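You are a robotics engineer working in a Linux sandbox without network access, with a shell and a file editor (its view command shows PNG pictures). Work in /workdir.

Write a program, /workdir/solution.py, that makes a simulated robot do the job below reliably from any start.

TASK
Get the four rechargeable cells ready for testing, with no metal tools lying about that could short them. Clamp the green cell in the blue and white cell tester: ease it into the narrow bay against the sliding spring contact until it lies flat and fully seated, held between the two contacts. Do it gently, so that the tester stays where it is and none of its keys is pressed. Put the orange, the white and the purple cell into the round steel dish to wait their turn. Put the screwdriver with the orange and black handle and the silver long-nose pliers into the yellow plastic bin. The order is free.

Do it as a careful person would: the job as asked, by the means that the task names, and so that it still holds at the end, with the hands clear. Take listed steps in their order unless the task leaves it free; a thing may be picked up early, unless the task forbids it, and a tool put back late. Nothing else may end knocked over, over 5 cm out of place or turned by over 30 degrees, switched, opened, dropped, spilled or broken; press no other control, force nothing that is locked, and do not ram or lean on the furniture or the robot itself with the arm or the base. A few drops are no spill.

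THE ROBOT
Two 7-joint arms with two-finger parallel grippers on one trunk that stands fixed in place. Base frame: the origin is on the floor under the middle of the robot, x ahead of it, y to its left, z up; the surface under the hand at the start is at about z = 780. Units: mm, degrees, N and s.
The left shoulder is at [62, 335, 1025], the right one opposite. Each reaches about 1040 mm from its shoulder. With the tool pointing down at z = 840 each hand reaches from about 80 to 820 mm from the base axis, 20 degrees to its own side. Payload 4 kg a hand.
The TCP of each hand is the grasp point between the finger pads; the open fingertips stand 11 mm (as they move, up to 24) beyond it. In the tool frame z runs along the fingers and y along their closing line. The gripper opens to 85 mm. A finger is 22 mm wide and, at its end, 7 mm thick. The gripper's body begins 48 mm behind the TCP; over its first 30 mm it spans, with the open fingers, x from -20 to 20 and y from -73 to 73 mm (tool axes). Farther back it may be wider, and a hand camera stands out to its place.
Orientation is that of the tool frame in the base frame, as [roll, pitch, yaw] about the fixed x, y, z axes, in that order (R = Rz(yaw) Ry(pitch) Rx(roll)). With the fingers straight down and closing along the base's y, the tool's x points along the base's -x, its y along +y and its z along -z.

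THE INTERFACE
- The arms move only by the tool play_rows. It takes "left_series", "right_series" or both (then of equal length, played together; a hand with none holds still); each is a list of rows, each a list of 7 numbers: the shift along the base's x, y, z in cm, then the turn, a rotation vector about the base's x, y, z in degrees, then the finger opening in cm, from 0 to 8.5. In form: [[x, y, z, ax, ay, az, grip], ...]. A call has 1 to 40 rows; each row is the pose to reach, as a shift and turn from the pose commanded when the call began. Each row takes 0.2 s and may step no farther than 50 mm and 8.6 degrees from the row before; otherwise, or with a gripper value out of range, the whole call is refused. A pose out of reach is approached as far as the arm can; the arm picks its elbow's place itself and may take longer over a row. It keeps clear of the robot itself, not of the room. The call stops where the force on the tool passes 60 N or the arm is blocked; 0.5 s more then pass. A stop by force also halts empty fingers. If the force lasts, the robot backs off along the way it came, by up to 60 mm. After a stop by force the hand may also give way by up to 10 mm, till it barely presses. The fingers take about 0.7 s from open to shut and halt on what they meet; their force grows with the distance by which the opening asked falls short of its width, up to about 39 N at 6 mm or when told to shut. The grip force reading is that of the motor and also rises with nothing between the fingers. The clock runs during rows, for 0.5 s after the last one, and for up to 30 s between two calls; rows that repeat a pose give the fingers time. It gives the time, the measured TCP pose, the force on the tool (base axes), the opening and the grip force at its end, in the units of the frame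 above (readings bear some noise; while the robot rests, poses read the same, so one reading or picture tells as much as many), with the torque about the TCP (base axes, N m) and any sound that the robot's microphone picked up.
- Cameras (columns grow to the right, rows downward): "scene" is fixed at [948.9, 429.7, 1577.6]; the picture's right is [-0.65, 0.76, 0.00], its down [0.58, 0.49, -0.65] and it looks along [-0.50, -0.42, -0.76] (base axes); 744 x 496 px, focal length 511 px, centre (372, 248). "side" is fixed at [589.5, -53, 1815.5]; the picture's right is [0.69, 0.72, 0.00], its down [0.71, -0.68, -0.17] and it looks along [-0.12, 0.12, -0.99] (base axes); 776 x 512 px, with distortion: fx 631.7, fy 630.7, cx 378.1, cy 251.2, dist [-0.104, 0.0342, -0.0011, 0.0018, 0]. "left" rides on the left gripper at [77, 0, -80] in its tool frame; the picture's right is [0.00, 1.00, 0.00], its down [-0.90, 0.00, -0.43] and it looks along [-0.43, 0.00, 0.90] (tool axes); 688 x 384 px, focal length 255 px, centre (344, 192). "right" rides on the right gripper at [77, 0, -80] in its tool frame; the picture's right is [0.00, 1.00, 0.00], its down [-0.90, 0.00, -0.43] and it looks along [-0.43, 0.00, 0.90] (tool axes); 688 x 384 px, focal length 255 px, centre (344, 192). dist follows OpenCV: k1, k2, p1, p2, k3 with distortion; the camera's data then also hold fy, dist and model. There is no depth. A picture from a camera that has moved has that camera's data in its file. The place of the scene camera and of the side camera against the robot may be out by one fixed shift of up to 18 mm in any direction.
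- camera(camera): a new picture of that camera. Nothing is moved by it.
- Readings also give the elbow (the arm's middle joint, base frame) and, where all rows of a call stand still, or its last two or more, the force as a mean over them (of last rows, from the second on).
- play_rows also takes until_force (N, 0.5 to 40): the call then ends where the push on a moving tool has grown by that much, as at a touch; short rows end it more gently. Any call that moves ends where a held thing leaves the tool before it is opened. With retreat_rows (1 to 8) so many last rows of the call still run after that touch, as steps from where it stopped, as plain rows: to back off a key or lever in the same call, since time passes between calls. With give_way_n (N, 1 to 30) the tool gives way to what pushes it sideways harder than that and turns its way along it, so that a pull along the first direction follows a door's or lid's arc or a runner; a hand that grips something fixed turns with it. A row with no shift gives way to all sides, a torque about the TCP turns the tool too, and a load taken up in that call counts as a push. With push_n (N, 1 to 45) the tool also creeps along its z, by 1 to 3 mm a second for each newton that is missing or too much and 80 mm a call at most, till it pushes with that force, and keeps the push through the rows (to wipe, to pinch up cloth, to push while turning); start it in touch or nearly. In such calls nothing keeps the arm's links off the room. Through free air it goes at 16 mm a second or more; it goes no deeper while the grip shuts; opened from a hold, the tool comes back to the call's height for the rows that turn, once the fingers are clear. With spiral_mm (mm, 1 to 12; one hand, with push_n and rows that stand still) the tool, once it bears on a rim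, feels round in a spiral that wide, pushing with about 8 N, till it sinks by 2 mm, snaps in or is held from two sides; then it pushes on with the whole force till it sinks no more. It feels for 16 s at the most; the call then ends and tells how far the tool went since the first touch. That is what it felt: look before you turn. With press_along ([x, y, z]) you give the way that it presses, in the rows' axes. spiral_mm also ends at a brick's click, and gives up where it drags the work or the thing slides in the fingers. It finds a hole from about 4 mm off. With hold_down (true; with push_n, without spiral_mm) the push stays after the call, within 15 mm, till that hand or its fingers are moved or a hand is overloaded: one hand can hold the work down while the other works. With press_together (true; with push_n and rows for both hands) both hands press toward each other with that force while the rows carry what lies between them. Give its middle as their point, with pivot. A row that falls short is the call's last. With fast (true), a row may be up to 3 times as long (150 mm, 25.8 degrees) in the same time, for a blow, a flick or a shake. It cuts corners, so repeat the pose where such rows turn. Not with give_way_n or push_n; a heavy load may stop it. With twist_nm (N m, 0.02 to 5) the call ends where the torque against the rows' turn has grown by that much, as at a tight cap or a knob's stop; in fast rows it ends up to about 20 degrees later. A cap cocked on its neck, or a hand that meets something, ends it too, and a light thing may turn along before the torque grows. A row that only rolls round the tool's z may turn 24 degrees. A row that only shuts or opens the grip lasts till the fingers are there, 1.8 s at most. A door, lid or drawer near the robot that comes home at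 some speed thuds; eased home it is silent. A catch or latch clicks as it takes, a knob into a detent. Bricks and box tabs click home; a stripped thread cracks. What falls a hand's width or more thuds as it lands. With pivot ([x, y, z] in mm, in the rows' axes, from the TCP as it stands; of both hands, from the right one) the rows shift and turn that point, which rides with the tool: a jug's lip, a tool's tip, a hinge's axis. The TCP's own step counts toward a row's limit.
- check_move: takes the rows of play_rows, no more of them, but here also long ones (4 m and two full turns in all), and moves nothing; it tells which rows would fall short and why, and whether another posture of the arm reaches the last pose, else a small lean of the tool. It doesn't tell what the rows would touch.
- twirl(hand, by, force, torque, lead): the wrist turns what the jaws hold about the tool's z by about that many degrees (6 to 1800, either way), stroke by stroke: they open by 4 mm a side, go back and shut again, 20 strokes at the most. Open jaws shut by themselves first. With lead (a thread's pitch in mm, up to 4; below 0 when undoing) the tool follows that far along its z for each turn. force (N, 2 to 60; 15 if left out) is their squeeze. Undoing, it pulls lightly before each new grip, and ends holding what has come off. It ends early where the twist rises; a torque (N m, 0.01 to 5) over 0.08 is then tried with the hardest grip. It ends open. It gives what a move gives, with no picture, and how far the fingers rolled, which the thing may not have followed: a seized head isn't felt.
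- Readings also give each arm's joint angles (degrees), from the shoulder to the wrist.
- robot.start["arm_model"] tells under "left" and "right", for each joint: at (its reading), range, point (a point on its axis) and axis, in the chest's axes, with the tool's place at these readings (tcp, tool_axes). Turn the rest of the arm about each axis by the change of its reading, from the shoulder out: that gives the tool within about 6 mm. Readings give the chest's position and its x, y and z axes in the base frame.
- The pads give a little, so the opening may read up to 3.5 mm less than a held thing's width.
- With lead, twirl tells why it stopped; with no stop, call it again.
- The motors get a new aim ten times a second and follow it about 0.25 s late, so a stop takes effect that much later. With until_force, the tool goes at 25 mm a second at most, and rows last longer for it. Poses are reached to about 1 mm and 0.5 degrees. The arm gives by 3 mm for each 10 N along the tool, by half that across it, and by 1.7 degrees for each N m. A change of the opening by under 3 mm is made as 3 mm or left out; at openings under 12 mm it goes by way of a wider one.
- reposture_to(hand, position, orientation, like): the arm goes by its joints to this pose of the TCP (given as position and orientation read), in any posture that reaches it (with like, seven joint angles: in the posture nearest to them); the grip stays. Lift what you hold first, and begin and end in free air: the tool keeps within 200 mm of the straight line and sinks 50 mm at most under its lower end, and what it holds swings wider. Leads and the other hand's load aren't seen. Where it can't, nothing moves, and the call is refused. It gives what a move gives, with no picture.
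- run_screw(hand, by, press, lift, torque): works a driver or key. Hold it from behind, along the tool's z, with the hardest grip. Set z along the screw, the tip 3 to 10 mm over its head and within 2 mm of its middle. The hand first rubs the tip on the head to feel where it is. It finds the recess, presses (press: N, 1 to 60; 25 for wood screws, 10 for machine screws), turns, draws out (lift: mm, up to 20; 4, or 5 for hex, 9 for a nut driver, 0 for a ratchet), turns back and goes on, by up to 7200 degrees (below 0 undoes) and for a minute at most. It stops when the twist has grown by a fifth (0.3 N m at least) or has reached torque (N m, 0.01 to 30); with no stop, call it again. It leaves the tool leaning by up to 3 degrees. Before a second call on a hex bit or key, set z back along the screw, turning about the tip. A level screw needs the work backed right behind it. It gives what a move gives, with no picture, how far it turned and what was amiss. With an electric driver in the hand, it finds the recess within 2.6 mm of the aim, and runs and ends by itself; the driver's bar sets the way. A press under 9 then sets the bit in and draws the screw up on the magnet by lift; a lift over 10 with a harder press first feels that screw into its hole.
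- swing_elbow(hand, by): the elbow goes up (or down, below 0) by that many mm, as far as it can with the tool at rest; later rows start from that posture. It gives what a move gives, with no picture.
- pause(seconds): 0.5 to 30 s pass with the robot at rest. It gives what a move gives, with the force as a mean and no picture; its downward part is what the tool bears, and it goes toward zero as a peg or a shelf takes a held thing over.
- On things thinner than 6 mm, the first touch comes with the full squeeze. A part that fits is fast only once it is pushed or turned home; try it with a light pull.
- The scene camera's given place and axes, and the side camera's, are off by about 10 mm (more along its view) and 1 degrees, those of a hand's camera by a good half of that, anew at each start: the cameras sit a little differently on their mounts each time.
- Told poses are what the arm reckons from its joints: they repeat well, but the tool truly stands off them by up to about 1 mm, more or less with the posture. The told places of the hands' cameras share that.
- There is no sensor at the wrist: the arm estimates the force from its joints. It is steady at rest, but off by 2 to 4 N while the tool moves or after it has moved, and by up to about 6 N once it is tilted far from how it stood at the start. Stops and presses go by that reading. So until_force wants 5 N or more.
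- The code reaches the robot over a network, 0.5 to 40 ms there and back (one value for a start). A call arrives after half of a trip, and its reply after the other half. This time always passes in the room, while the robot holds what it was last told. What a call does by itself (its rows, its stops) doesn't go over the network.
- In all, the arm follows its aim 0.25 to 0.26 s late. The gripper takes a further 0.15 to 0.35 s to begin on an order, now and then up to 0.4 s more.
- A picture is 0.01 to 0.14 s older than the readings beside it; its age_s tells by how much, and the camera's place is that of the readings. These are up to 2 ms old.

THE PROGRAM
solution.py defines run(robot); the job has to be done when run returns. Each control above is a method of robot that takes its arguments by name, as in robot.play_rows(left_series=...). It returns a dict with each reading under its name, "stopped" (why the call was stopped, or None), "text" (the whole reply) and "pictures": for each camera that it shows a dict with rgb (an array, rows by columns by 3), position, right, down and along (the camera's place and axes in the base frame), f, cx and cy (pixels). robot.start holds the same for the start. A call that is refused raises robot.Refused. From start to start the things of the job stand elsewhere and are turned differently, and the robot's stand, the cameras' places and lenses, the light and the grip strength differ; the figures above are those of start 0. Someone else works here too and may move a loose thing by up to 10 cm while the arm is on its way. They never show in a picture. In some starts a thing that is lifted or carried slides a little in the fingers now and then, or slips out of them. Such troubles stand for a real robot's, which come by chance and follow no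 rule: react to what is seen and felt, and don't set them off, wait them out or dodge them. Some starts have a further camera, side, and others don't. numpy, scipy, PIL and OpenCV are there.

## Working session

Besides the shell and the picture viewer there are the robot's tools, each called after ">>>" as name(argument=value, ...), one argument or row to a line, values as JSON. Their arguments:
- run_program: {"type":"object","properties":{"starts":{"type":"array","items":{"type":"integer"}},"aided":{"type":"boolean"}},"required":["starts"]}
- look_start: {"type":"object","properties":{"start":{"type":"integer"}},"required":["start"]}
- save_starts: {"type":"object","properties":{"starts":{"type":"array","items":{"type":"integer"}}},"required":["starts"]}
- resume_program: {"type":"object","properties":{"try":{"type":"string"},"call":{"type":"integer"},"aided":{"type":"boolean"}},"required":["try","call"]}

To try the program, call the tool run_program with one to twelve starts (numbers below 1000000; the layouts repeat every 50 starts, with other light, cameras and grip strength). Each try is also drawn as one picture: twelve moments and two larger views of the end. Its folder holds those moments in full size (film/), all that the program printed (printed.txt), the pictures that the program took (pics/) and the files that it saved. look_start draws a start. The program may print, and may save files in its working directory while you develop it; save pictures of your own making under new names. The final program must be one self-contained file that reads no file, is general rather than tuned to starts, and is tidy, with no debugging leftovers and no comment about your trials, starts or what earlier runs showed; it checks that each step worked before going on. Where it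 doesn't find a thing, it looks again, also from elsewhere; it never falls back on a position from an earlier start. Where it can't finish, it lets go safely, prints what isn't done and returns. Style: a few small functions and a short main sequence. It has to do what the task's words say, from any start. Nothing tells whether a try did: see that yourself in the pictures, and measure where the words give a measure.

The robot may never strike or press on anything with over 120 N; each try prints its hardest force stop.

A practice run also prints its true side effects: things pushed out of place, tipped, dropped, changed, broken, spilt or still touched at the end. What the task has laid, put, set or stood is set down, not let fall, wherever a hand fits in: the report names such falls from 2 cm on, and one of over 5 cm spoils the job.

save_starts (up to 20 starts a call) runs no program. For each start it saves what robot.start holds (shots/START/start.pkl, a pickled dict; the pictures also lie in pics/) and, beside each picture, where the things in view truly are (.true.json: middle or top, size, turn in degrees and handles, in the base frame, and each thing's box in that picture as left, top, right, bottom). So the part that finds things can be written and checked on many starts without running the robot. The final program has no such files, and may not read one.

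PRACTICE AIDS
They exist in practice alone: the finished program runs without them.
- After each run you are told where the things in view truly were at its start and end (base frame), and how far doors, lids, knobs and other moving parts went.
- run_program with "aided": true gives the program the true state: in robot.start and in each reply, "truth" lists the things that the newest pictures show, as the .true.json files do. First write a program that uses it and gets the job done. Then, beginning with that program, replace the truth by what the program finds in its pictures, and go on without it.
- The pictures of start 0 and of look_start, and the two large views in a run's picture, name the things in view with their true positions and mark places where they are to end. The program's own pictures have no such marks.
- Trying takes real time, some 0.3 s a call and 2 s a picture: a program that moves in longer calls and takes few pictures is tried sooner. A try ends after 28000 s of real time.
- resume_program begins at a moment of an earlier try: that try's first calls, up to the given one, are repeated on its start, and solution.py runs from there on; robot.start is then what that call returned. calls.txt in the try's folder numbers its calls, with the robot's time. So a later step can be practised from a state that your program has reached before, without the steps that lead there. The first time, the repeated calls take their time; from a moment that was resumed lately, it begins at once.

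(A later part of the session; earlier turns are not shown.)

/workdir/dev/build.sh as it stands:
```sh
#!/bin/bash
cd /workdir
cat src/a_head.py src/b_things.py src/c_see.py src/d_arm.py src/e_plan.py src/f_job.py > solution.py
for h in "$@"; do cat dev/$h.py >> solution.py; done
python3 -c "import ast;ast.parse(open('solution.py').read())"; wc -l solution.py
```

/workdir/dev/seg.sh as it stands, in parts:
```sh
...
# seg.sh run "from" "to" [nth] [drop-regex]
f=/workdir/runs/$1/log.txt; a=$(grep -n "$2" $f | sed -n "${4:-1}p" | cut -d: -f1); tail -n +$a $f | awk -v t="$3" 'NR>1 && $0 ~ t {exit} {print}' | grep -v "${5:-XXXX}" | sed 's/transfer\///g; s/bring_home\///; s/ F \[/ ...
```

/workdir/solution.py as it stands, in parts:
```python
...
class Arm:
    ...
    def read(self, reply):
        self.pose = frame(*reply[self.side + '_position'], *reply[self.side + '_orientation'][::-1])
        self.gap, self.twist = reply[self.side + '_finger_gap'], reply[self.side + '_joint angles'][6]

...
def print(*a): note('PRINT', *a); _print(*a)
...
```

>>> run_program(
  starts=[102,104,105,107,108,109,111,113],
  aided=true,
)

```text
start 102: the program ran to its end; ended at 525 s after 219 calls; force stops 0; side effects: none; picture: runs/041_start102/film.png
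truly, at the start (base frame, mm): green rechargeable cell middle [270.0, -26.0, 787.0], turned -86.0 degrees; cell tester bay top [414.0, -207.0, 798.0], turned -78.0 degrees; orange rechargeable cell middle [274.0, -137.0, 787.0], turned -173.0 degrees; steel parts dish middle [552.0, 91.0, 801.0], turned -169.0 degrees; white rechargeable cell middle [612.0, -138.0, 787.0], turned -119.0 degrees; purple rechargeable cell middle [391.0, -101.0, 787.0], turned 99.0 degrees; cross screwdriver middle [518.0, -33.0, 795.0], turned 3.0 degrees; hardware bin middle [335.0, 115.0, 842.0], turned -90.0 degrees; long-nose pliers middle [705.0, 70.0, 783.0], turned 16.0 degrees; tester zero button middle [420.0, -226.0, 800.0], slid to -0.0 (shut 0.0, open 2.0); tester hold button middle [432.0, -225.0, 800.0], slid to -0.0 (shut 0.0, open 2.0); inlet wire middle [314.0, -343.0, 817.0]; shielding bag with spare parts middle [356.0, -230.0, 786.0], turned -90.0 degrees; mains fan rotor middle [273.0, -303.0, 800.0], turned to -0.0 degrees (shut 0.0, open 360.0); earth wire middle [325.0, -333.0, 806.0]; black barrel plug middle [362.0, -275.0, 785.0], turned -92.0 degrees
truly, at the end (base frame, mm): green rechargeable cell middle [414.0, -207.0, 805.0], turned -78.0 degrees; cell tester bay top [414.0, -207.0, 798.0], turned -78.0 degrees; orange rechargeable cell middle [536.0, 125.0, 801.0], turned 78.0 degrees; steel parts dish middle [552.0, 91.0, 801.0], turned -169.0 degrees; white rechargeable cell middle [587.0, 89.0, 801.0], turned -123.0 degrees; purple rechargeable cell middle [516.0, 88.0, 801.0], turned 57.0 degrees; cross screwdriver middle [331.0, 142.0, 800.0], turned 22.0 degrees; hardware bin middle [335.0, 115.0, 842.0], turned -90.0 degrees; long-nose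 pliers middle [347.0, 132.0, 787.0], turned 87.0 degrees; red link wire middle [278.0, -560.0, 849.0]; red link wire middle [281.0, -549.0, 846.0]; black link wire middle [270.0, -556.0, 846.0]; sensor wire middle [347.0, -482.0, 835.0]; black link wire middle [284.0, -561.0, 839.0]; fan wire middle [316.0, -580.0, 839.0]; red meter wire middle [325.0, -586.0, 835.0]
truly, parts that move: tester zero button slides from 0 (shut) to 2 (open) mm: -0 at the start, -0 to -0 on the way, -0 at the end; tester hold button slides from 0 (shut) to 2 (open) mm: -0 at the start, -0 to -0 on the way, -0 at the end; mains fan rotor turns from 0 (shut) to 360 (open) degrees: -0 at the start, -0 to -0 on the way, -0 at the end; pliers handle turns from 0 (shut) to 28 (open) degrees: -0 at the start, -0 to -0 on the way, -0 at the end; tester on button slides from 0 (shut) to 2 (open) mm: -0 at the start, -0 to -0 on the way, -0 at the end; tester off button slides from 0 (shut) to 2 (open) mm: -0 at the start, -0 to -0 on the way, -0 at the end; tester test button slides from 0 (shut) to 2 (open) mm: -0 at the start, -0 to -0 on the way, -0 at the end; tester spring contact slides from 0 (shut) to 4 (open) mm: -0 at the start, -0 to 0.8 on the way, 0.5 at the end

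start 104: the program ran to its end; ended at 561 s after 233 calls; force stops 0; side effects: none; picture: runs/041_start104/film.png
truly, at the start (base frame, mm): green rechargeable cell middle [260.0, -38.0, 787.0], turned -138.0 degrees; cell tester bay top [414.0, -207.0, 798.0], turned -78.0 degrees; orange rechargeable cell middle [291.0, -122.0, 787.0], turned 71.0 degrees; steel parts dish middle [578.0, 127.0, 801.0], turned 7.0 degrees; white rechargeable cell middle [575.0, -159.0, 787.0], turned -147.0 degrees; purple rechargeable cell middle [370.0, -110.0, 787.0], turned -90.0 degrees; cross screwdriver middle [519.0, -56.0, 795.0], turned -10.0 degrees; hardware bin middle [335.0, 115.0, 842.0], turned -90.0 degrees; long-nose pliers middle [710.0, 40.0, 783.0], turned 0.0 degrees; inlet wire middle [314.0, -343.0, 817.0]; tester off button middle [408.0, -229.0, 800.0], slid to -0.0 (shut 0.0, open 2.0); tester zero button middle [420.0, -226.0, 800.0], slid to -0.0 (shut 0.0, open 2.0); tester hold button middle [432.0, -225.0, 800.0], slid to -0.0 (shut 0.0, open 2.0); earth wire middle [325.0, -333.0, 806.0]; tester test button middle [445.0, -223.0, 800.0], slid to -0.0 (shut 0.0, open 2.0); tester on button middle [459.0, -221.0, 800.0], slid to -0.0 (shut 0.0, open 2.0)
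truly, at the end (base frame, mm): green rechargeable cell middle [413.0, -206.0, 805.0], turned -78.0 degrees; cell tester bay top [413.0, -207.0, 798.0], turned -78.0 degrees; orange rechargeable cell middle [580.0, 150.0, 801.0], turned 50.0 degrees; steel parts dish middle [578.0, 127.0, 801.0], turned 7.0 degrees; white rechargeable cell middle [543.0, 142.0, 801.0], turned 31.0 degrees; purple rechargeable cell middle [597.0, 104.0, 801.0], turned -150.0 degrees; cross screwdriver middle [329.0, 147.0, 800.0], turned 19.0 degrees; hardware bin middle [335.0, 115.0, 842.0], turned -90.0 degrees; long-nose pliers middle [349.0, 127.0, 787.0], turned 78.0 degrees; red link wire middle [278.0, -560.0, 849.0]; red link wire middle [281.0, -549.0, 846.0]; black link wire middle [270.0, -556.0, 846.0]; sensor wire middle [347.0, -482.0, 835.0]; black link wire middle [284.0, -561.0, 839.0]; fan wire middle [316.0, -580.0, 839.0]; red meter wire middle [325.0, -586.0, 835.0]
truly, parts that move: tester off button slides from 0 (shut) to 2 (open) mm: -0 at the start, -0 to -0 on the way, -0 at the end; tester zero button slides from 0 (shut) to 2 (open) mm: -0 at the start, -0 to -0 on the way, -0 at the end; tester hold button slides from 0 (shut) to 2 (open) mm: -0 at the start, -0 to -0 on the way, -0 at the end; tester test button slides from 0 (shut) to 2 (open) mm: -0 at the start, -0 to -0 on the way, -0 at the end; tester on button slides from 0 (shut) to 2 (open) mm: -0 at the start, -0 to -0 on the way, -0 at the end; pliers handle turns from 0 (shut) to 28 (open) degrees: -0 at the start, -0 to 9.5 on the way, -0 at the end; alcohol spray trigger turns from 0 (shut) to 20 (open) degrees: -0 at the start, -0 to -0 on the way, -0 at the end; tester spring contact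 slides from 0 (shut) to 4 (open) mm: -0 at the start, -0 to 0.5 on the way, 0.5 at the end
pliers: the fingers did not take it
pliers: the pliers moved

start 105: the program ran to its end; ended at 531 s after 217 calls; force stops 0; side effects: none; picture: runs/041_start105/film.png
truly, at the start (base frame, mm): green rechargeable cell middle [292.0, -41.0, 787.0], turned 19.0 degrees; cell tester bay top [414.0, -207.0, 798.0], turned -78.0 degrees; orange rechargeable cell middle [288.0, -129.0, 787.0], turned 34.0 degrees; steel parts dish middle [570.0, 110.0, 801.0], turned -90.0 degrees; white rechargeable cell middle [580.0, -145.0, 787.0], turned -95.0 degrees; purple rechargeable cell middle [359.0, -103.0, 787.0], turned 140.0 degrees; cross screwdriver middle [541.0, -55.0, 795.0], turned 170.0 degrees; hardware bin middle [335.0, 115.0, 842.0], turned -90.0 degrees; long-nose pliers middle [705.0, 81.0, 783.0], turned -180.0 degrees; tester off button middle [408.0, -229.0, 800.0], slid to -0.0 (shut 0.0, open 2.0); tester zero button middle [420.0, -226.0, 800.0], slid to -0.0 (shut 0.0, open 2.0); tester hold button middle [432.0, -225.0, 800.0], slid to -0.0 (shut 0.0, open 2.0); tester test button middle [445.0, -223.0, 800.0], slid to -0.0 (shut 0.0, open 2.0); tester on button middle [459.0, -221.0, 800.0], slid to -0.0 (shut 0.0, open 2.0); inlet wire middle [314.0, -343.0, 817.0]; blue and white cell tester middle [455.0, -210.0, 795.0], turned -90.0 degrees
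truly, at the end (base frame, mm): green rechargeable cell middle [414.0, -207.0, 805.0], turned 102.0 degrees; cell tester bay top [414.0, -207.0, 798.0], turned -78.0 degrees; orange rechargeable cell middle [607.0, 94.0, 801.0], turned -48.0 degrees; steel parts dish middle [570.0, 110.0, 801.0], turned -90.0 degrees; white rechargeable cell middle [588.0, 141.0, 801.0], turned -69.0 degrees; purple rechargeable cell middle [545.0, 95.0, 801.0], turned -69.0 degrees; cross screwdriver middle [338.0, 136.0, 806.0], turned 20.0 degrees; hardware bin middle [335.0, 115.0, 842.0], turned -90.0 degrees; long-nose pliers middle [312.0, 117.0, 787.0], turned -123.0 degrees; red link wire middle [278.0, -560.0, 849.0]; red link wire middle [281.0, -549.0, 846.0]; black link wire middle [270.0, -556.0, 846.0]; sensor wire middle [347.0, -482.0, 835.0]; black link wire middle [284.0, -561.0, 839.0]; fan wire middle [316.0, -580.0, 839.0]; red meter wire middle [325.0, -586.0, 835.0]
truly, parts that move: tester off button slides from 0 (shut) to 2 (open) mm: -0 at the start, -0 to -0 on the way, -0 at the end; tester zero button slides from 0 (shut) to 2 (open) mm: -0 at the start, -0 to -0 on the way, -0 at the end; tester hold button slides from 0 (shut) to 2 (open) mm: -0 at the start, -0 to -0 on the way, -0 at the end; tester test button slides from 0 (shut) to 2 (open) mm: -0 at the start, -0 to -0 on the way, -0 at the end; tester on button slides from 0 (shut) to 2 (open) mm: -0 at the start, -0 to -0 on the way, -0 at the end; pliers handle turns from 0 (shut) to 28 (open) degrees: -0 at the start, -0 to 0.1 on the way, 0.1 at the end; alcohol spray trigger turns from 0 (shut) to 20 (open) degrees: -0 at the start, -0 to -0 on the way, -0 at the end; tester spring contact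 slides from 0 (shut) to 4 (open) mm: -0 at the start, -0 to 0.4 on the way, 0.4 at the end

start 107: the program ran to its end; ended at 564 s after 245 calls; force stops 0; side effects: none; picture: runs/041_start107/film.png
truly, at the start (base frame, mm): green rechargeable cell middle [340.0, 20.0, 787.0], turned 156.0 degrees; cell tester bay top [464.0, -107.0, 798.0], turned -78.0 degrees; orange rechargeable cell middle [344.0, -49.0, 787.0], turned -10.0 degrees; steel parts dish middle [613.0, 231.0, 801.0], turned 96.0 degrees; white rechargeable cell middle [653.0, -36.0, 787.0], turned 34.0 degrees; purple rechargeable cell middle [420.0, -10.0, 787.0], turned -90.0 degrees; cross screwdriver middle [614.0, 28.0, 795.0], turned -177.0 degrees; hardware bin middle [374.0, 202.0, 842.0], turned 105.0 degrees; long-nose pliers middle [831.0, 228.0, 783.0], turned -74.0 degrees; inlet wire middle [364.0, -243.0, 817.0]; tester off button middle [458.0, -129.0, 800.0], slid to -0.0 (shut 0.0, open 2.0); tester zero button middle [470.0, -126.0, 800.0], slid to -0.0 (shut 0.0, open 2.0); mains fan rotor middle [323.0, -203.0, 800.0], turned to -0.0 degrees (shut 0.0, open 360.0); earth wire middle [375.0, -233.0, 806.0]; shielding bag with spare parts middle [406.0, -130.0, 786.0], turned -90.0 degrees; brown live wire middle [362.0, -246.0, 806.0]
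truly, at the end (base frame, mm): green rechargeable cell middle [465.0, -107.0, 805.0], turned 102.0 degrees; cell tester bay top [464.0, -107.0, 798.0], turned -78.0 degrees; orange rechargeable cell middle [600.0, 255.0, 801.0], turned 18.0 degrees; steel parts dish middle [613.0, 231.0, 801.0], turned 96.0 degrees; white rechargeable cell middle [646.0, 229.0, 801.0], turned 59.0 degrees; purple rechargeable cell middle [576.0, 223.0, 801.0], turned -121.0 degrees; cross screwdriver middle [363.0, 230.0, 799.0], turned -175.0 degrees; hardware bin middle [374.0, 202.0, 842.0], turned 105.0 degrees; long-nose pliers middle [406.0, 166.0, 787.0], turned -96.0 degrees; red link wire middle [328.0, -460.0, 849.0]; black link wire middle [320.0, -456.0, 846.0]; red link wire middle [331.0, -449.0, 846.0]; black link wire middle [334.0, -461.0, 839.0]; fan wire middle [366.0, -480.0, 839.0]; yellow control board middle [273.0, -450.0, 815.0], turned -90.0 degrees; red meter wire middle [375.0, -486.0, 835.0]
truly, parts that move: tester off button slides from 0 (shut) to 2 (open) mm: -0 at the start, -0 to -0 on the way, -0 at the end; tester zero button slides from 0 (shut) to 2 (open) mm: -0 at the start, -0 to -0 on the way, -0 at the end; mains fan rotor turns from 0 (shut) to 360 (open) degrees: -0 at the start, -0 to -0 on the way, -0 at the end; alcohol spray trigger turns from 0 (shut) to 20 (open) degrees: -0 at the start, -0 to -0 on the way, -0 at the end; tester on button slides from 0 (shut) to 2 (open) mm: -0 at the start, -0 to -0 on the way, -0 at the end; tester test button slides from 0 (shut) to 2 (open) mm: -0 at the start, -0 to -0 on the way, -0 at the end; tester hold button slides from 0 (shut) to 2 (open) mm: -0 at the start, -0 to -0 on the way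, -0 at the end; tester spring contact slides from 0 (shut) to 4 (open) mm: -0 at the start, -0 to 0.4 on the way, 0.4 at the end
screwdriver: it has slipped from the fingers
screwdriver: it has slipped from the fingers

start 108: the program ran to its end; ended at 542 s after 219 calls; force stops 0; side effects: none; picture: runs/041_start108/film.png
truly, at the start (base frame, mm): green rechargeable cell middle [320.0, -29.0, 787.0], turned -156.0 degrees; cell tester bay top [464.0, -157.0, 798.0], turned -78.0 degrees; orange rechargeable cell middle [310.0, -80.0, 787.0], turned -90.0 degrees; steel parts dish middle [612.0, 168.0, 801.0], turned 10.0 degrees; white rechargeable cell middle [661.0, -93.0, 787.0], turned 129.0 degrees; purple rechargeable cell middle [436.0, -53.0, 787.0], turned -96.0 degrees; cross screwdriver middle [580.0, 10.0, 795.0], turned -10.0 degrees; hardware bin middle [385.0, 165.0, 842.0], turned -90.0 degrees; long-nose pliers middle [768.0, 114.0, 783.0], turned 160.0 degrees; tester off button middle [458.0, -179.0, 800.0], slid to -0.0 (shut 0.0, open 2.0); tester zero button middle [470.0, -176.0, 800.0], slid to -0.0 (shut 0.0, open 2.0); inlet wire middle [364.0, -293.0, 817.0]; mains fan rotor middle [323.0, -253.0, 800.0], turned to -0.0 degrees (shut 0.0, open 360.0); shielding bag with spare parts middle [406.0, -180.0, 786.0], turned -90.0 degrees; tester hold button middle [482.0, -175.0, 800.0], slid to -0.0 (shut 0.0, open 2.0); earth wire middle [375.0, -283.0, 806.0]
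truly, at the end (base frame, mm): green rechargeable cell middle [463.0, -157.0, 805.0], turned -78.0 degrees; cell tester bay top [463.0, -157.0, 798.0], turned -78.0 degrees; orange rechargeable cell middle [655.0, 179.0, 801.0], turned -9.0 degrees; steel parts dish middle [612.0, 168.0, 801.0], turned 10.0 degrees; white rechargeable cell middle [593.0, 139.0, 801.0], turned -177.0 degrees; purple rechargeable cell middle [599.0, 201.0, 801.0], turned 162.0 degrees; cross screwdriver middle [367.0, 175.0, 801.0], turned 150.0 degrees; hardware bin middle [385.0, 165.0, 842.0], turned -90.0 degrees; long-nose pliers middle [360.0, 178.0, 787.0], turned -102.0 degrees; red link wire middle [328.0, -510.0, 849.0]; black link wire middle [320.0, -506.0, 846.0]; red link wire middle [331.0, -499.0, 846.0]; black link wire middle [334.0, -511.0, 839.0]; yellow control board middle [273.0, -500.0, 815.0], turned -90.0 degrees; fan wire middle [366.0, -530.0, 839.0]; sensor wire middle [397.0, -432.0, 835.0]
truly, parts that move: tester off button slides from 0 (shut) to 2 (open) mm: -0 at the start, -0 to -0 on the way, -0 at the end; tester zero button slides from 0 (shut) to 2 (open) mm: -0 at the start, -0 to -0 on the way, -0 at the end; mains fan rotor turns from 0 (shut) to 360 (open) degrees: -0 at the start, -0 to -0 on the way, -0 at the end; tester hold button slides from 0 (shut) to 2 (open) mm: -0 at the start, -0 to -0 on the way, -0 at the end; pliers handle turns from 0 (shut) to 28 (open) degrees: -0 at the start, -0 to 1.2 on the way, 0.7 at the end; tester on button slides from 0 (shut) to 2 (open) mm: -0 at the start, -0 to -0 on the way, -0 at the end; tester test button slides from 0 (shut) to 2 (open) mm: -0 at the start, -0 to -0 on the way, -0 at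 the end; tester spring contact slides from 0 (shut) to 4 (open) mm: -0 at the start, -0 to 0.5 on the way, 0.5 at the end

start 109: the program ran to its end; ended at 576 s after 239 calls; force stops 0; side effects: none; picture: runs/041_start109/film.png
truly, at the start (base frame, mm): green rechargeable cell middle [280.0, -70.0, 787.0], turned 146.0 degrees; cell tester bay top [414.0, -207.0, 798.0], turned -78.0 degrees; orange rechargeable cell middle [244.0, -126.0, 787.0], turned 75.0 degrees; steel parts dish middle [554.0, 137.0, 801.0], turned 6.0 degrees; white rechargeable cell middle [578.0, -134.0, 787.0], turned -146.0 degrees; purple rechargeable cell middle [370.0, -101.0, 787.0], turned 91.0 degrees; cross screwdriver middle [497.0, -30.0, 795.0], turned -180.0 degrees; hardware bin middle [335.0, 115.0, 842.0], turned -90.0 degrees; long-nose pliers middle [776.0, 156.0, 783.0], turned 80.0 degrees; tester off button middle [408.0, -229.0, 800.0], slid to -0.0 (shut 0.0, open 2.0); tester zero button middle [420.0, -226.0, 800.0], slid to -0.0 (shut 0.0, open 2.0); tester hold button middle [432.0, -225.0, 800.0], slid to -0.0 (shut 0.0, open 2.0); tester test button middle [445.0, -223.0, 800.0], slid to -0.0 (shut 0.0, open 2.0); tester on button middle [459.0, -221.0, 800.0], slid to -0.0 (shut 0.0, open 2.0); blue and white cell tester middle [455.0, -209.0, 795.0], turned -90.0 degrees; inlet wire middle [314.0, -343.0, 817.0]
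truly, at the end (base frame, mm): green rechargeable cell middle [414.0, -207.0, 805.0], turned 102.0 degrees; cell tester bay top [414.0, -207.0, 798.0], turned -78.0 degrees; orange rechargeable cell middle [577.0, 122.0, 801.0], turned 130.0 degrees; steel parts dish middle [554.0, 137.0, 801.0], turned 6.0 degrees; white rechargeable cell middle [577.0, 161.0, 801.0], turned -69.0 degrees; purple rechargeable cell middle [524.0, 115.0, 801.0], turned 70.0 degrees; cross screwdriver middle [331.0, 80.0, 799.0], turned -18.0 degrees; hardware bin middle [335.0, 115.0, 842.0], turned -90.0 degrees; long-nose pliers middle [348.0, 133.0, 787.0], turned 87.0 degrees; red link wire middle [278.0, -560.0, 849.0]; red link wire middle [281.0, -549.0, 846.0]; black link wire middle [270.0, -556.0, 846.0]; sensor wire middle [347.0, -482.0, 835.0]; black link wire middle [284.0, -561.0, 839.0]; fan wire middle [316.0, -580.0, 839.0]; red meter wire middle [325.0, -586.0, 835.0]
truly, parts that move: tester off button slides from 0 (shut) to 2 (open) mm: -0 at the start, -0 to -0 on the way, -0 at the end; tester zero button slides from 0 (shut) to 2 (open) mm: -0 at the start, -0 to -0 on the way, -0 at the end; tester hold button slides from 0 (shut) to 2 (open) mm: -0 at the start, -0 to -0 on the way, -0 at the end; tester test button slides from 0 (shut) to 2 (open) mm: -0 at the start, -0 to -0 on the way, -0 at the end; tester on button slides from 0 (shut) to 2 (open) mm: -0 at the start, -0 to -0 on the way, -0 at the end; pliers handle turns from 0 (shut) to 28 (open) degrees: -0 at the start, -0 to 0.8 on the way, 0.8 at the end; alcohol spray trigger turns from 0 (shut) to 20 (open) degrees: -0 at the start, -0 to -0 on the way, -0 at the end; tester spring contact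 slides from 0 (shut) to 4 (open) mm: -0 at the start, -0 to 0.5 on the way, 0.5 at the end

start 111: the program ran to its end; ended at 589 s after 245 calls; force stops 0; side effects: none; picture: runs/041_start111/film.png
truly, at the start (base frame, mm): green rechargeable cell middle [263.0, -72.0, 787.0], turned 7.0 degrees; cell tester bay top [414.0, -207.0, 798.0], turned -78.0 degrees; orange rechargeable cell middle [242.0, -138.0, 787.0], turned 51.0 degrees; steel parts dish middle [570.0, 110.0, 801.0], turned -90.0 degrees; white rechargeable cell middle [600.0, -150.0, 787.0], turned -90.0 degrees; purple rechargeable cell middle [425.0, -108.0, 787.0], turned 117.0 degrees; cross screwdriver middle [492.0, -6.0, 795.0], turned 2.0 degrees; hardware bin middle [335.0, 115.0, 842.0], turned -90.0 degrees; long-nose pliers middle [765.0, 166.0, 783.0], turned -78.0 degrees; shielding bag with spare parts middle [356.0, -230.0, 786.0], turned -90.0 degrees; inlet wire middle [314.0, -343.0, 817.0]; blue and white cell tester middle [455.0, -210.0, 795.0], turned -90.0 degrees; mains fan rotor middle [273.0, -303.0, 800.0], turned to -0.0 degrees (shut 0.0, open 360.0); earth wire middle [325.0, -333.0, 806.0]; black barrel plug middle [362.0, -275.0, 785.0], turned -92.0 degrees
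truly, at the end (base frame, mm): green rechargeable cell middle [415.0, -206.0, 805.0], turned -79.0 degrees; cell tester bay top [415.0, -207.0, 798.0], turned -79.0 degrees; orange rechargeable cell middle [551.0, 85.0, 801.0], turned 141.0 degrees; steel parts dish middle [570.0, 110.0, 801.0], turned -90.0 degrees; white rechargeable cell middle [591.0, 87.0, 801.0], turned -158.0 degrees; purple rechargeable cell middle [550.0, 132.0, 801.0], turned -159.0 degrees; cross screwdriver middle [326.0, 75.0, 799.0], turned -17.0 degrees; hardware bin middle [335.0, 115.0, 842.0], turned -90.0 degrees; long-nose pliers middle [341.0, 103.0, 788.0], turned -76.0 degrees; red link wire middle [278.0, -560.0, 849.0]; red link wire middle [281.0, -549.0, 846.0]; black link wire middle [270.0, -556.0, 846.0]; sensor wire middle [347.0, -482.0, 835.0]; black link wire middle [284.0, -561.0, 839.0]; fan wire middle [316.0, -580.0, 839.0]; red meter wire middle [325.0, -586.0, 835.0]
truly, parts that move: mains fan rotor turns from 0 (shut) to 360 (open) degrees: -0 at the start, -0 to -0 on the way, -0 at the end; pliers handle turns from 0 (shut) to 28 (open) degrees: -0 at the start, -0 to 6.7 on the way, 0 at the end; tester hold button slides from 0 (shut) to 2 (open) mm: -0 at the start, -0 to -0 on the way, -0 at the end; tester on button slides from 0 (shut) to 2 (open) mm: -0 at the start, -0 to -0 on the way, -0 at the end; tester off button slides from 0 (shut) to 2 (open) mm: -0 at the start, -0 to -0 on the way, -0 at the end; tester zero button slides from 0 (shut) to 2 (open) mm: -0 at the start, -0 to -0 on the way, -0 at the end; tester test button slides from 0 (shut) to 2 (open) mm: -0 at the start, -0 to -0 on the way, -0 at the end; alcohol spray trigger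 turns from 0 (shut) to 20 (open) degrees: -0 at the start, -0 to -0 on the way, -0 at the end
pliers: it has slipped from the fingers
pliers: the pliers moved
pliers: the pliers moved
pliers: it has slid in the fingers

start 113: the program ran to its end; ended at 578 s after 232 calls; force stops 0; side effects: none; picture: runs/041_start113/film.png
truly, at the start (base frame, mm): green rechargeable cell middle [376.0, 28.0, 787.0], turned -139.0 degrees; cell tester bay top [514.0, -157.0, 798.0], turned -78.0 degrees; orange rechargeable cell middle [346.0, -85.0, 787.0], turned -109.0 degrees; steel parts dish middle [670.0, 160.0, 801.0], turned -90.0 degrees; white rechargeable cell middle [700.0, -100.0, 787.0], turned -90.0 degrees; purple rechargeable cell middle [508.0, -47.0, 787.0], turned -177.0 degrees; cross screwdriver middle [615.0, 30.0, 795.0], turned 177.0 degrees; hardware bin middle [435.0, 165.0, 842.0], turned -90.0 degrees; long-nose pliers middle [810.0, 174.0, 783.0], turned 9.0 degrees; mains fan rotor middle [373.0, -253.0, 800.0], turned to -0.0 degrees (shut 0.0, open 360.0); inlet wire middle [414.0, -293.0, 817.0]; earth wire middle [425.0, -283.0, 806.0]; shielding bag with spare parts middle [456.0, -180.0, 786.0], turned -90.0 degrees; black mains panel middle [367.0, -257.0, 799.0], turned -90.0 degrees; brown live wire middle [412.0, -296.0, 806.0]; black barrel plug middle [462.0, -225.0, 785.0], turned -92.0 degrees
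truly, at the end (base frame, mm): green rechargeable cell middle [514.0, -157.0, 805.0], turned -78.0 degrees; cell tester bay top [514.0, -157.0, 798.0], turned -78.0 degrees; orange rechargeable cell middle [696.0, 168.0, 801.0], turned -175.0 degrees; steel parts dish middle [670.0, 160.0, 801.0], turned -90.0 degrees; white rechargeable cell middle [667.0, 129.0, 801.0], turned 4.0 degrees; purple rechargeable cell middle [643.0, 179.0, 801.0], turned -155.0 degrees; cross screwdriver middle [433.0, 139.0, 803.0], turned -20.0 degrees; hardware bin middle [435.0, 165.0, 842.0], turned -90.0 degrees; long-nose pliers middle [413.0, 183.0, 787.0], turned 87.0 degrees; black link wire middle [370.0, -506.0, 846.0]; red link wire middle [378.0, -510.0, 849.0]; red link wire middle [381.0, -499.0, 846.0]; yellow control board middle [323.0, -500.0, 815.0], turned -90.0 degrees; black link wire middle [384.0, -511.0, 839.0]; fan wire middle [416.0, -530.0, 839.0]; black aluminium charger case middle [331.0, -485.0, 802.0], turned -90.0 degrees
truly, parts that move: mains fan rotor turns from 0 (shut) to 360 (open) degrees: -0 at the start, -0 to -0 on the way, -0 at the end; pliers handle turns from 0 (shut) to 28 (open) degrees: -0 at the start, -0 to -0 on the way, 0 at the end; tester hold button slides from 0 (shut) to 2 (open) mm: -0 at the start, -0 to -0 on the way, -0 at the end; tester off button slides from 0 (shut) to 2 (open) mm: -0 at the start, -0 to -0 on the way, -0 at the end; tester on button slides from 0 (shut) to 2 (open) mm: -0 at the start, -0 to -0 on the way, -0 at the end; tester test button slides from 0 (shut) to 2 (open) mm: -0 at the start, -0 to -0 on the way, -0 at the end; tester zero button slides from 0 (shut) to 2 (open) mm: -0 at the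 start, -0 to -0 on the way, -0 at the end; tester spring contact slides from 0 (shut) to 4 (open) mm: -0 at the start, -0 to 0.5 on the way, 0.5 at the end
```

```bash
cd /workdir; f() { sed 's/\/move\/follow//; s/\/swing\/follow//; s/ j7 [-0-9.]*//' | cut -c1-130; }; grep -c "survey/scan/overlook/look" runs/041_*/log.txt | tr '\n' ' ' | sed 's/runs\/041_//g; s/\/log.txt//g'; echo; for r in 040_start103 040_start82 040_start62 041_start109 041_start113; do echo $r; awk '/^JOB/{j=$0} /LOOK.*survey/{s=1} /LOOK/&&!/survey/{s=0} s&&/SPOT/{print j": "$0}' runs/$r/log.txt | grep -E "0\.00|JOB" | f | head -6; done; grep -B12 "did not take it" runs/041_start104/log.txt | f | tail -11
```

```text
start102:4 start104:4 start105:4 start107:4 start108:4 start109:12 start111:4 start113:8 
040_start103
JOB screwdriver:     SPOT screwdriver 0.00   
JOB screwdriver:     SPOT screwdriver 0.00   
JOB screwdriver:     SPOT screwdriver 0.69 [275.6 129.7 783.5] 17.2 err [ 0.3  2.5 -1.5] -4.8  
040_start82
JOB screwdriver:     SPOT screwdriver 0.85 [317.9 204.5 783.5] -21.6 err [0.9 1.3 4.5] 1.4  
040_start62
JOB white cell:     SPOT white cell 0.94 [566.4  96.3 794. ] -18.6 err [-1.6  0.2  0. ] -0.6  
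041_start109
JOB screwdriver:     SPOT screwdriver 0.84 [275.3  97.7 783.5] -14.8 err [-0.4 -0.4 -0.5] 3.2  
JOB white cell:     SPOT white cell 0.97 [577.  160.1 794. ] 20.8 err [-0.3 -0.8  0. ] -0.2  
041_start113
JOB screwdriver:     SPOT screwdriver 0.69 [379.6 159.1 783.5] -19.4 err [ 1.   0.6 -4.5] 0.6  
    SPOT dish 0.79 [578.6 126.8 780. ] -19.2 err [-0.3 -0.5  0. ] 0.0  
    SPOT pliers 0.81 [691.9  66.7 780. ] 102.6 err [-2.  -1.8  0.5] 0.2  
   149.0 right pick_up/lower [682.2   6.2 853.2] gap 22.8 F [-1.1  1.7  1.8]  
LOOK 17 bring_home/pick_up/confirm/look
    SPOT dish 0.76 [577.5 125.6 780. ] -19.3 err [-1.4  0.7  0. ] 0.0  
    SPOT pliers 0.78 [690.8  67.9 780. ] 102.8 err [-0.6 -1.   0.5] 0.4  
   149.8 right bring_home/pick_up [681.3   6.8 843.8] gap 22.8 F [-0.7  2.   1.1]  
   151.9 right pick_up/lower [681.7   7.3 804. ] gap 22.8 F [-1.   1.2  1.8]  
   153.7 right pick_up/set_grip [681.7   7.3 804. ] gap 0.0 F [-0.5  1.2  0.9]  
   155.3 right release/set_grip [681.7   7.3 804.3] gap 14.8 F [-0.4  1.3  1.3]  
PRINT pliers: the fingers did not take it
```

```bash
cd /workdir; sed -i '1s/^$/\n/' src/e_plan.py; dev/build.sh; grep -n -B3 "^# -----" solution.py | grep -c '^[0-9]*-$'; awk 'length>120{print FNR": "length}' solution.py; grep -n -i -E "truth|open\(|pickle|debug|start [0-9]" solution.py; python3 - <<'E'
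import ast,re
s=open('/workdir/solution.py').read(); t=ast.parse(s)
names=[n.name for n in ast.walk(t) if isinstance(n,(ast.FunctionDef,ast.ClassDef))]+[x.id for n in t.body if isinstance(n,ast.Assign) for g in n.targets for x in ast.walk(g) if isinstance(x,ast.Name)]
print('unused',[n for n in names if len(re.findall(r'\b'+n+r'\b',s))<2])
E
sed -n '/^def seat/,/^def press/p' solution.py; cp solution.py dev/final_candidate.py; md5sum solution.py
```

```text
1013 solution.py
12
unused []
def seat(arm, cell, things):
    """Set the cell's front against the fixed contact, lower its tail along the spring, press it flat."""
    tester = cell.home

    def target(along, height, tilt):
        """The tool's pose that puts the cell's middle so in the bay, with the fingers clear of its walls."""
        _, tool, width = arm.grasp
        pose = (frame(along, 0, tester.shape.floor + height, pitch=tilt)
                @ frame(yaw=0 if tool[0, 0] > 0 else 180, roll=-lean(tool)) @ frame(z=-cell.shape.axis) @ tool)
        return frame(z=max(tester.shape.curb + 0.8 - lowest(pose, [width]), 0)) @ pose

    if cell.pose[2, 3] > BENCH + 1:
        put_back(arm)
        raise Trouble('it needs a truer grip, taken from the bench')
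    approach(arm, target(-2, 14, 13), 40, things)
    arm.move(tester.pose @ target(-2, 40, 13))
    if arm.lower(tester.pose @ target(-2, 14, 13)) > 3:
        put_back(arm)
        raise Trouble('it met the edge of the bay')
    for station in (2.5, 14, 13), (3.5, 11, 9), (4, 9.7, 3), (0.5, 9.7, 3):
        arm.move(tester.pose @ target(*station), step=0.8)
    arm.move(arm.above(arm.aim, 1.2))    # fingers that bear on the walls would drag the tester as they open
    arm.release()
    cell.pose = tester.pose @ frame(z=tester.shape.floor)
    arm.move(arm.above(arm.aim, 25), step=10)
    press(arm, cell)
    check_seat(arm, cell, things)


def press(arm, cell):
88e24a549859c040cfd1e5fcb126a409  solution.py
```

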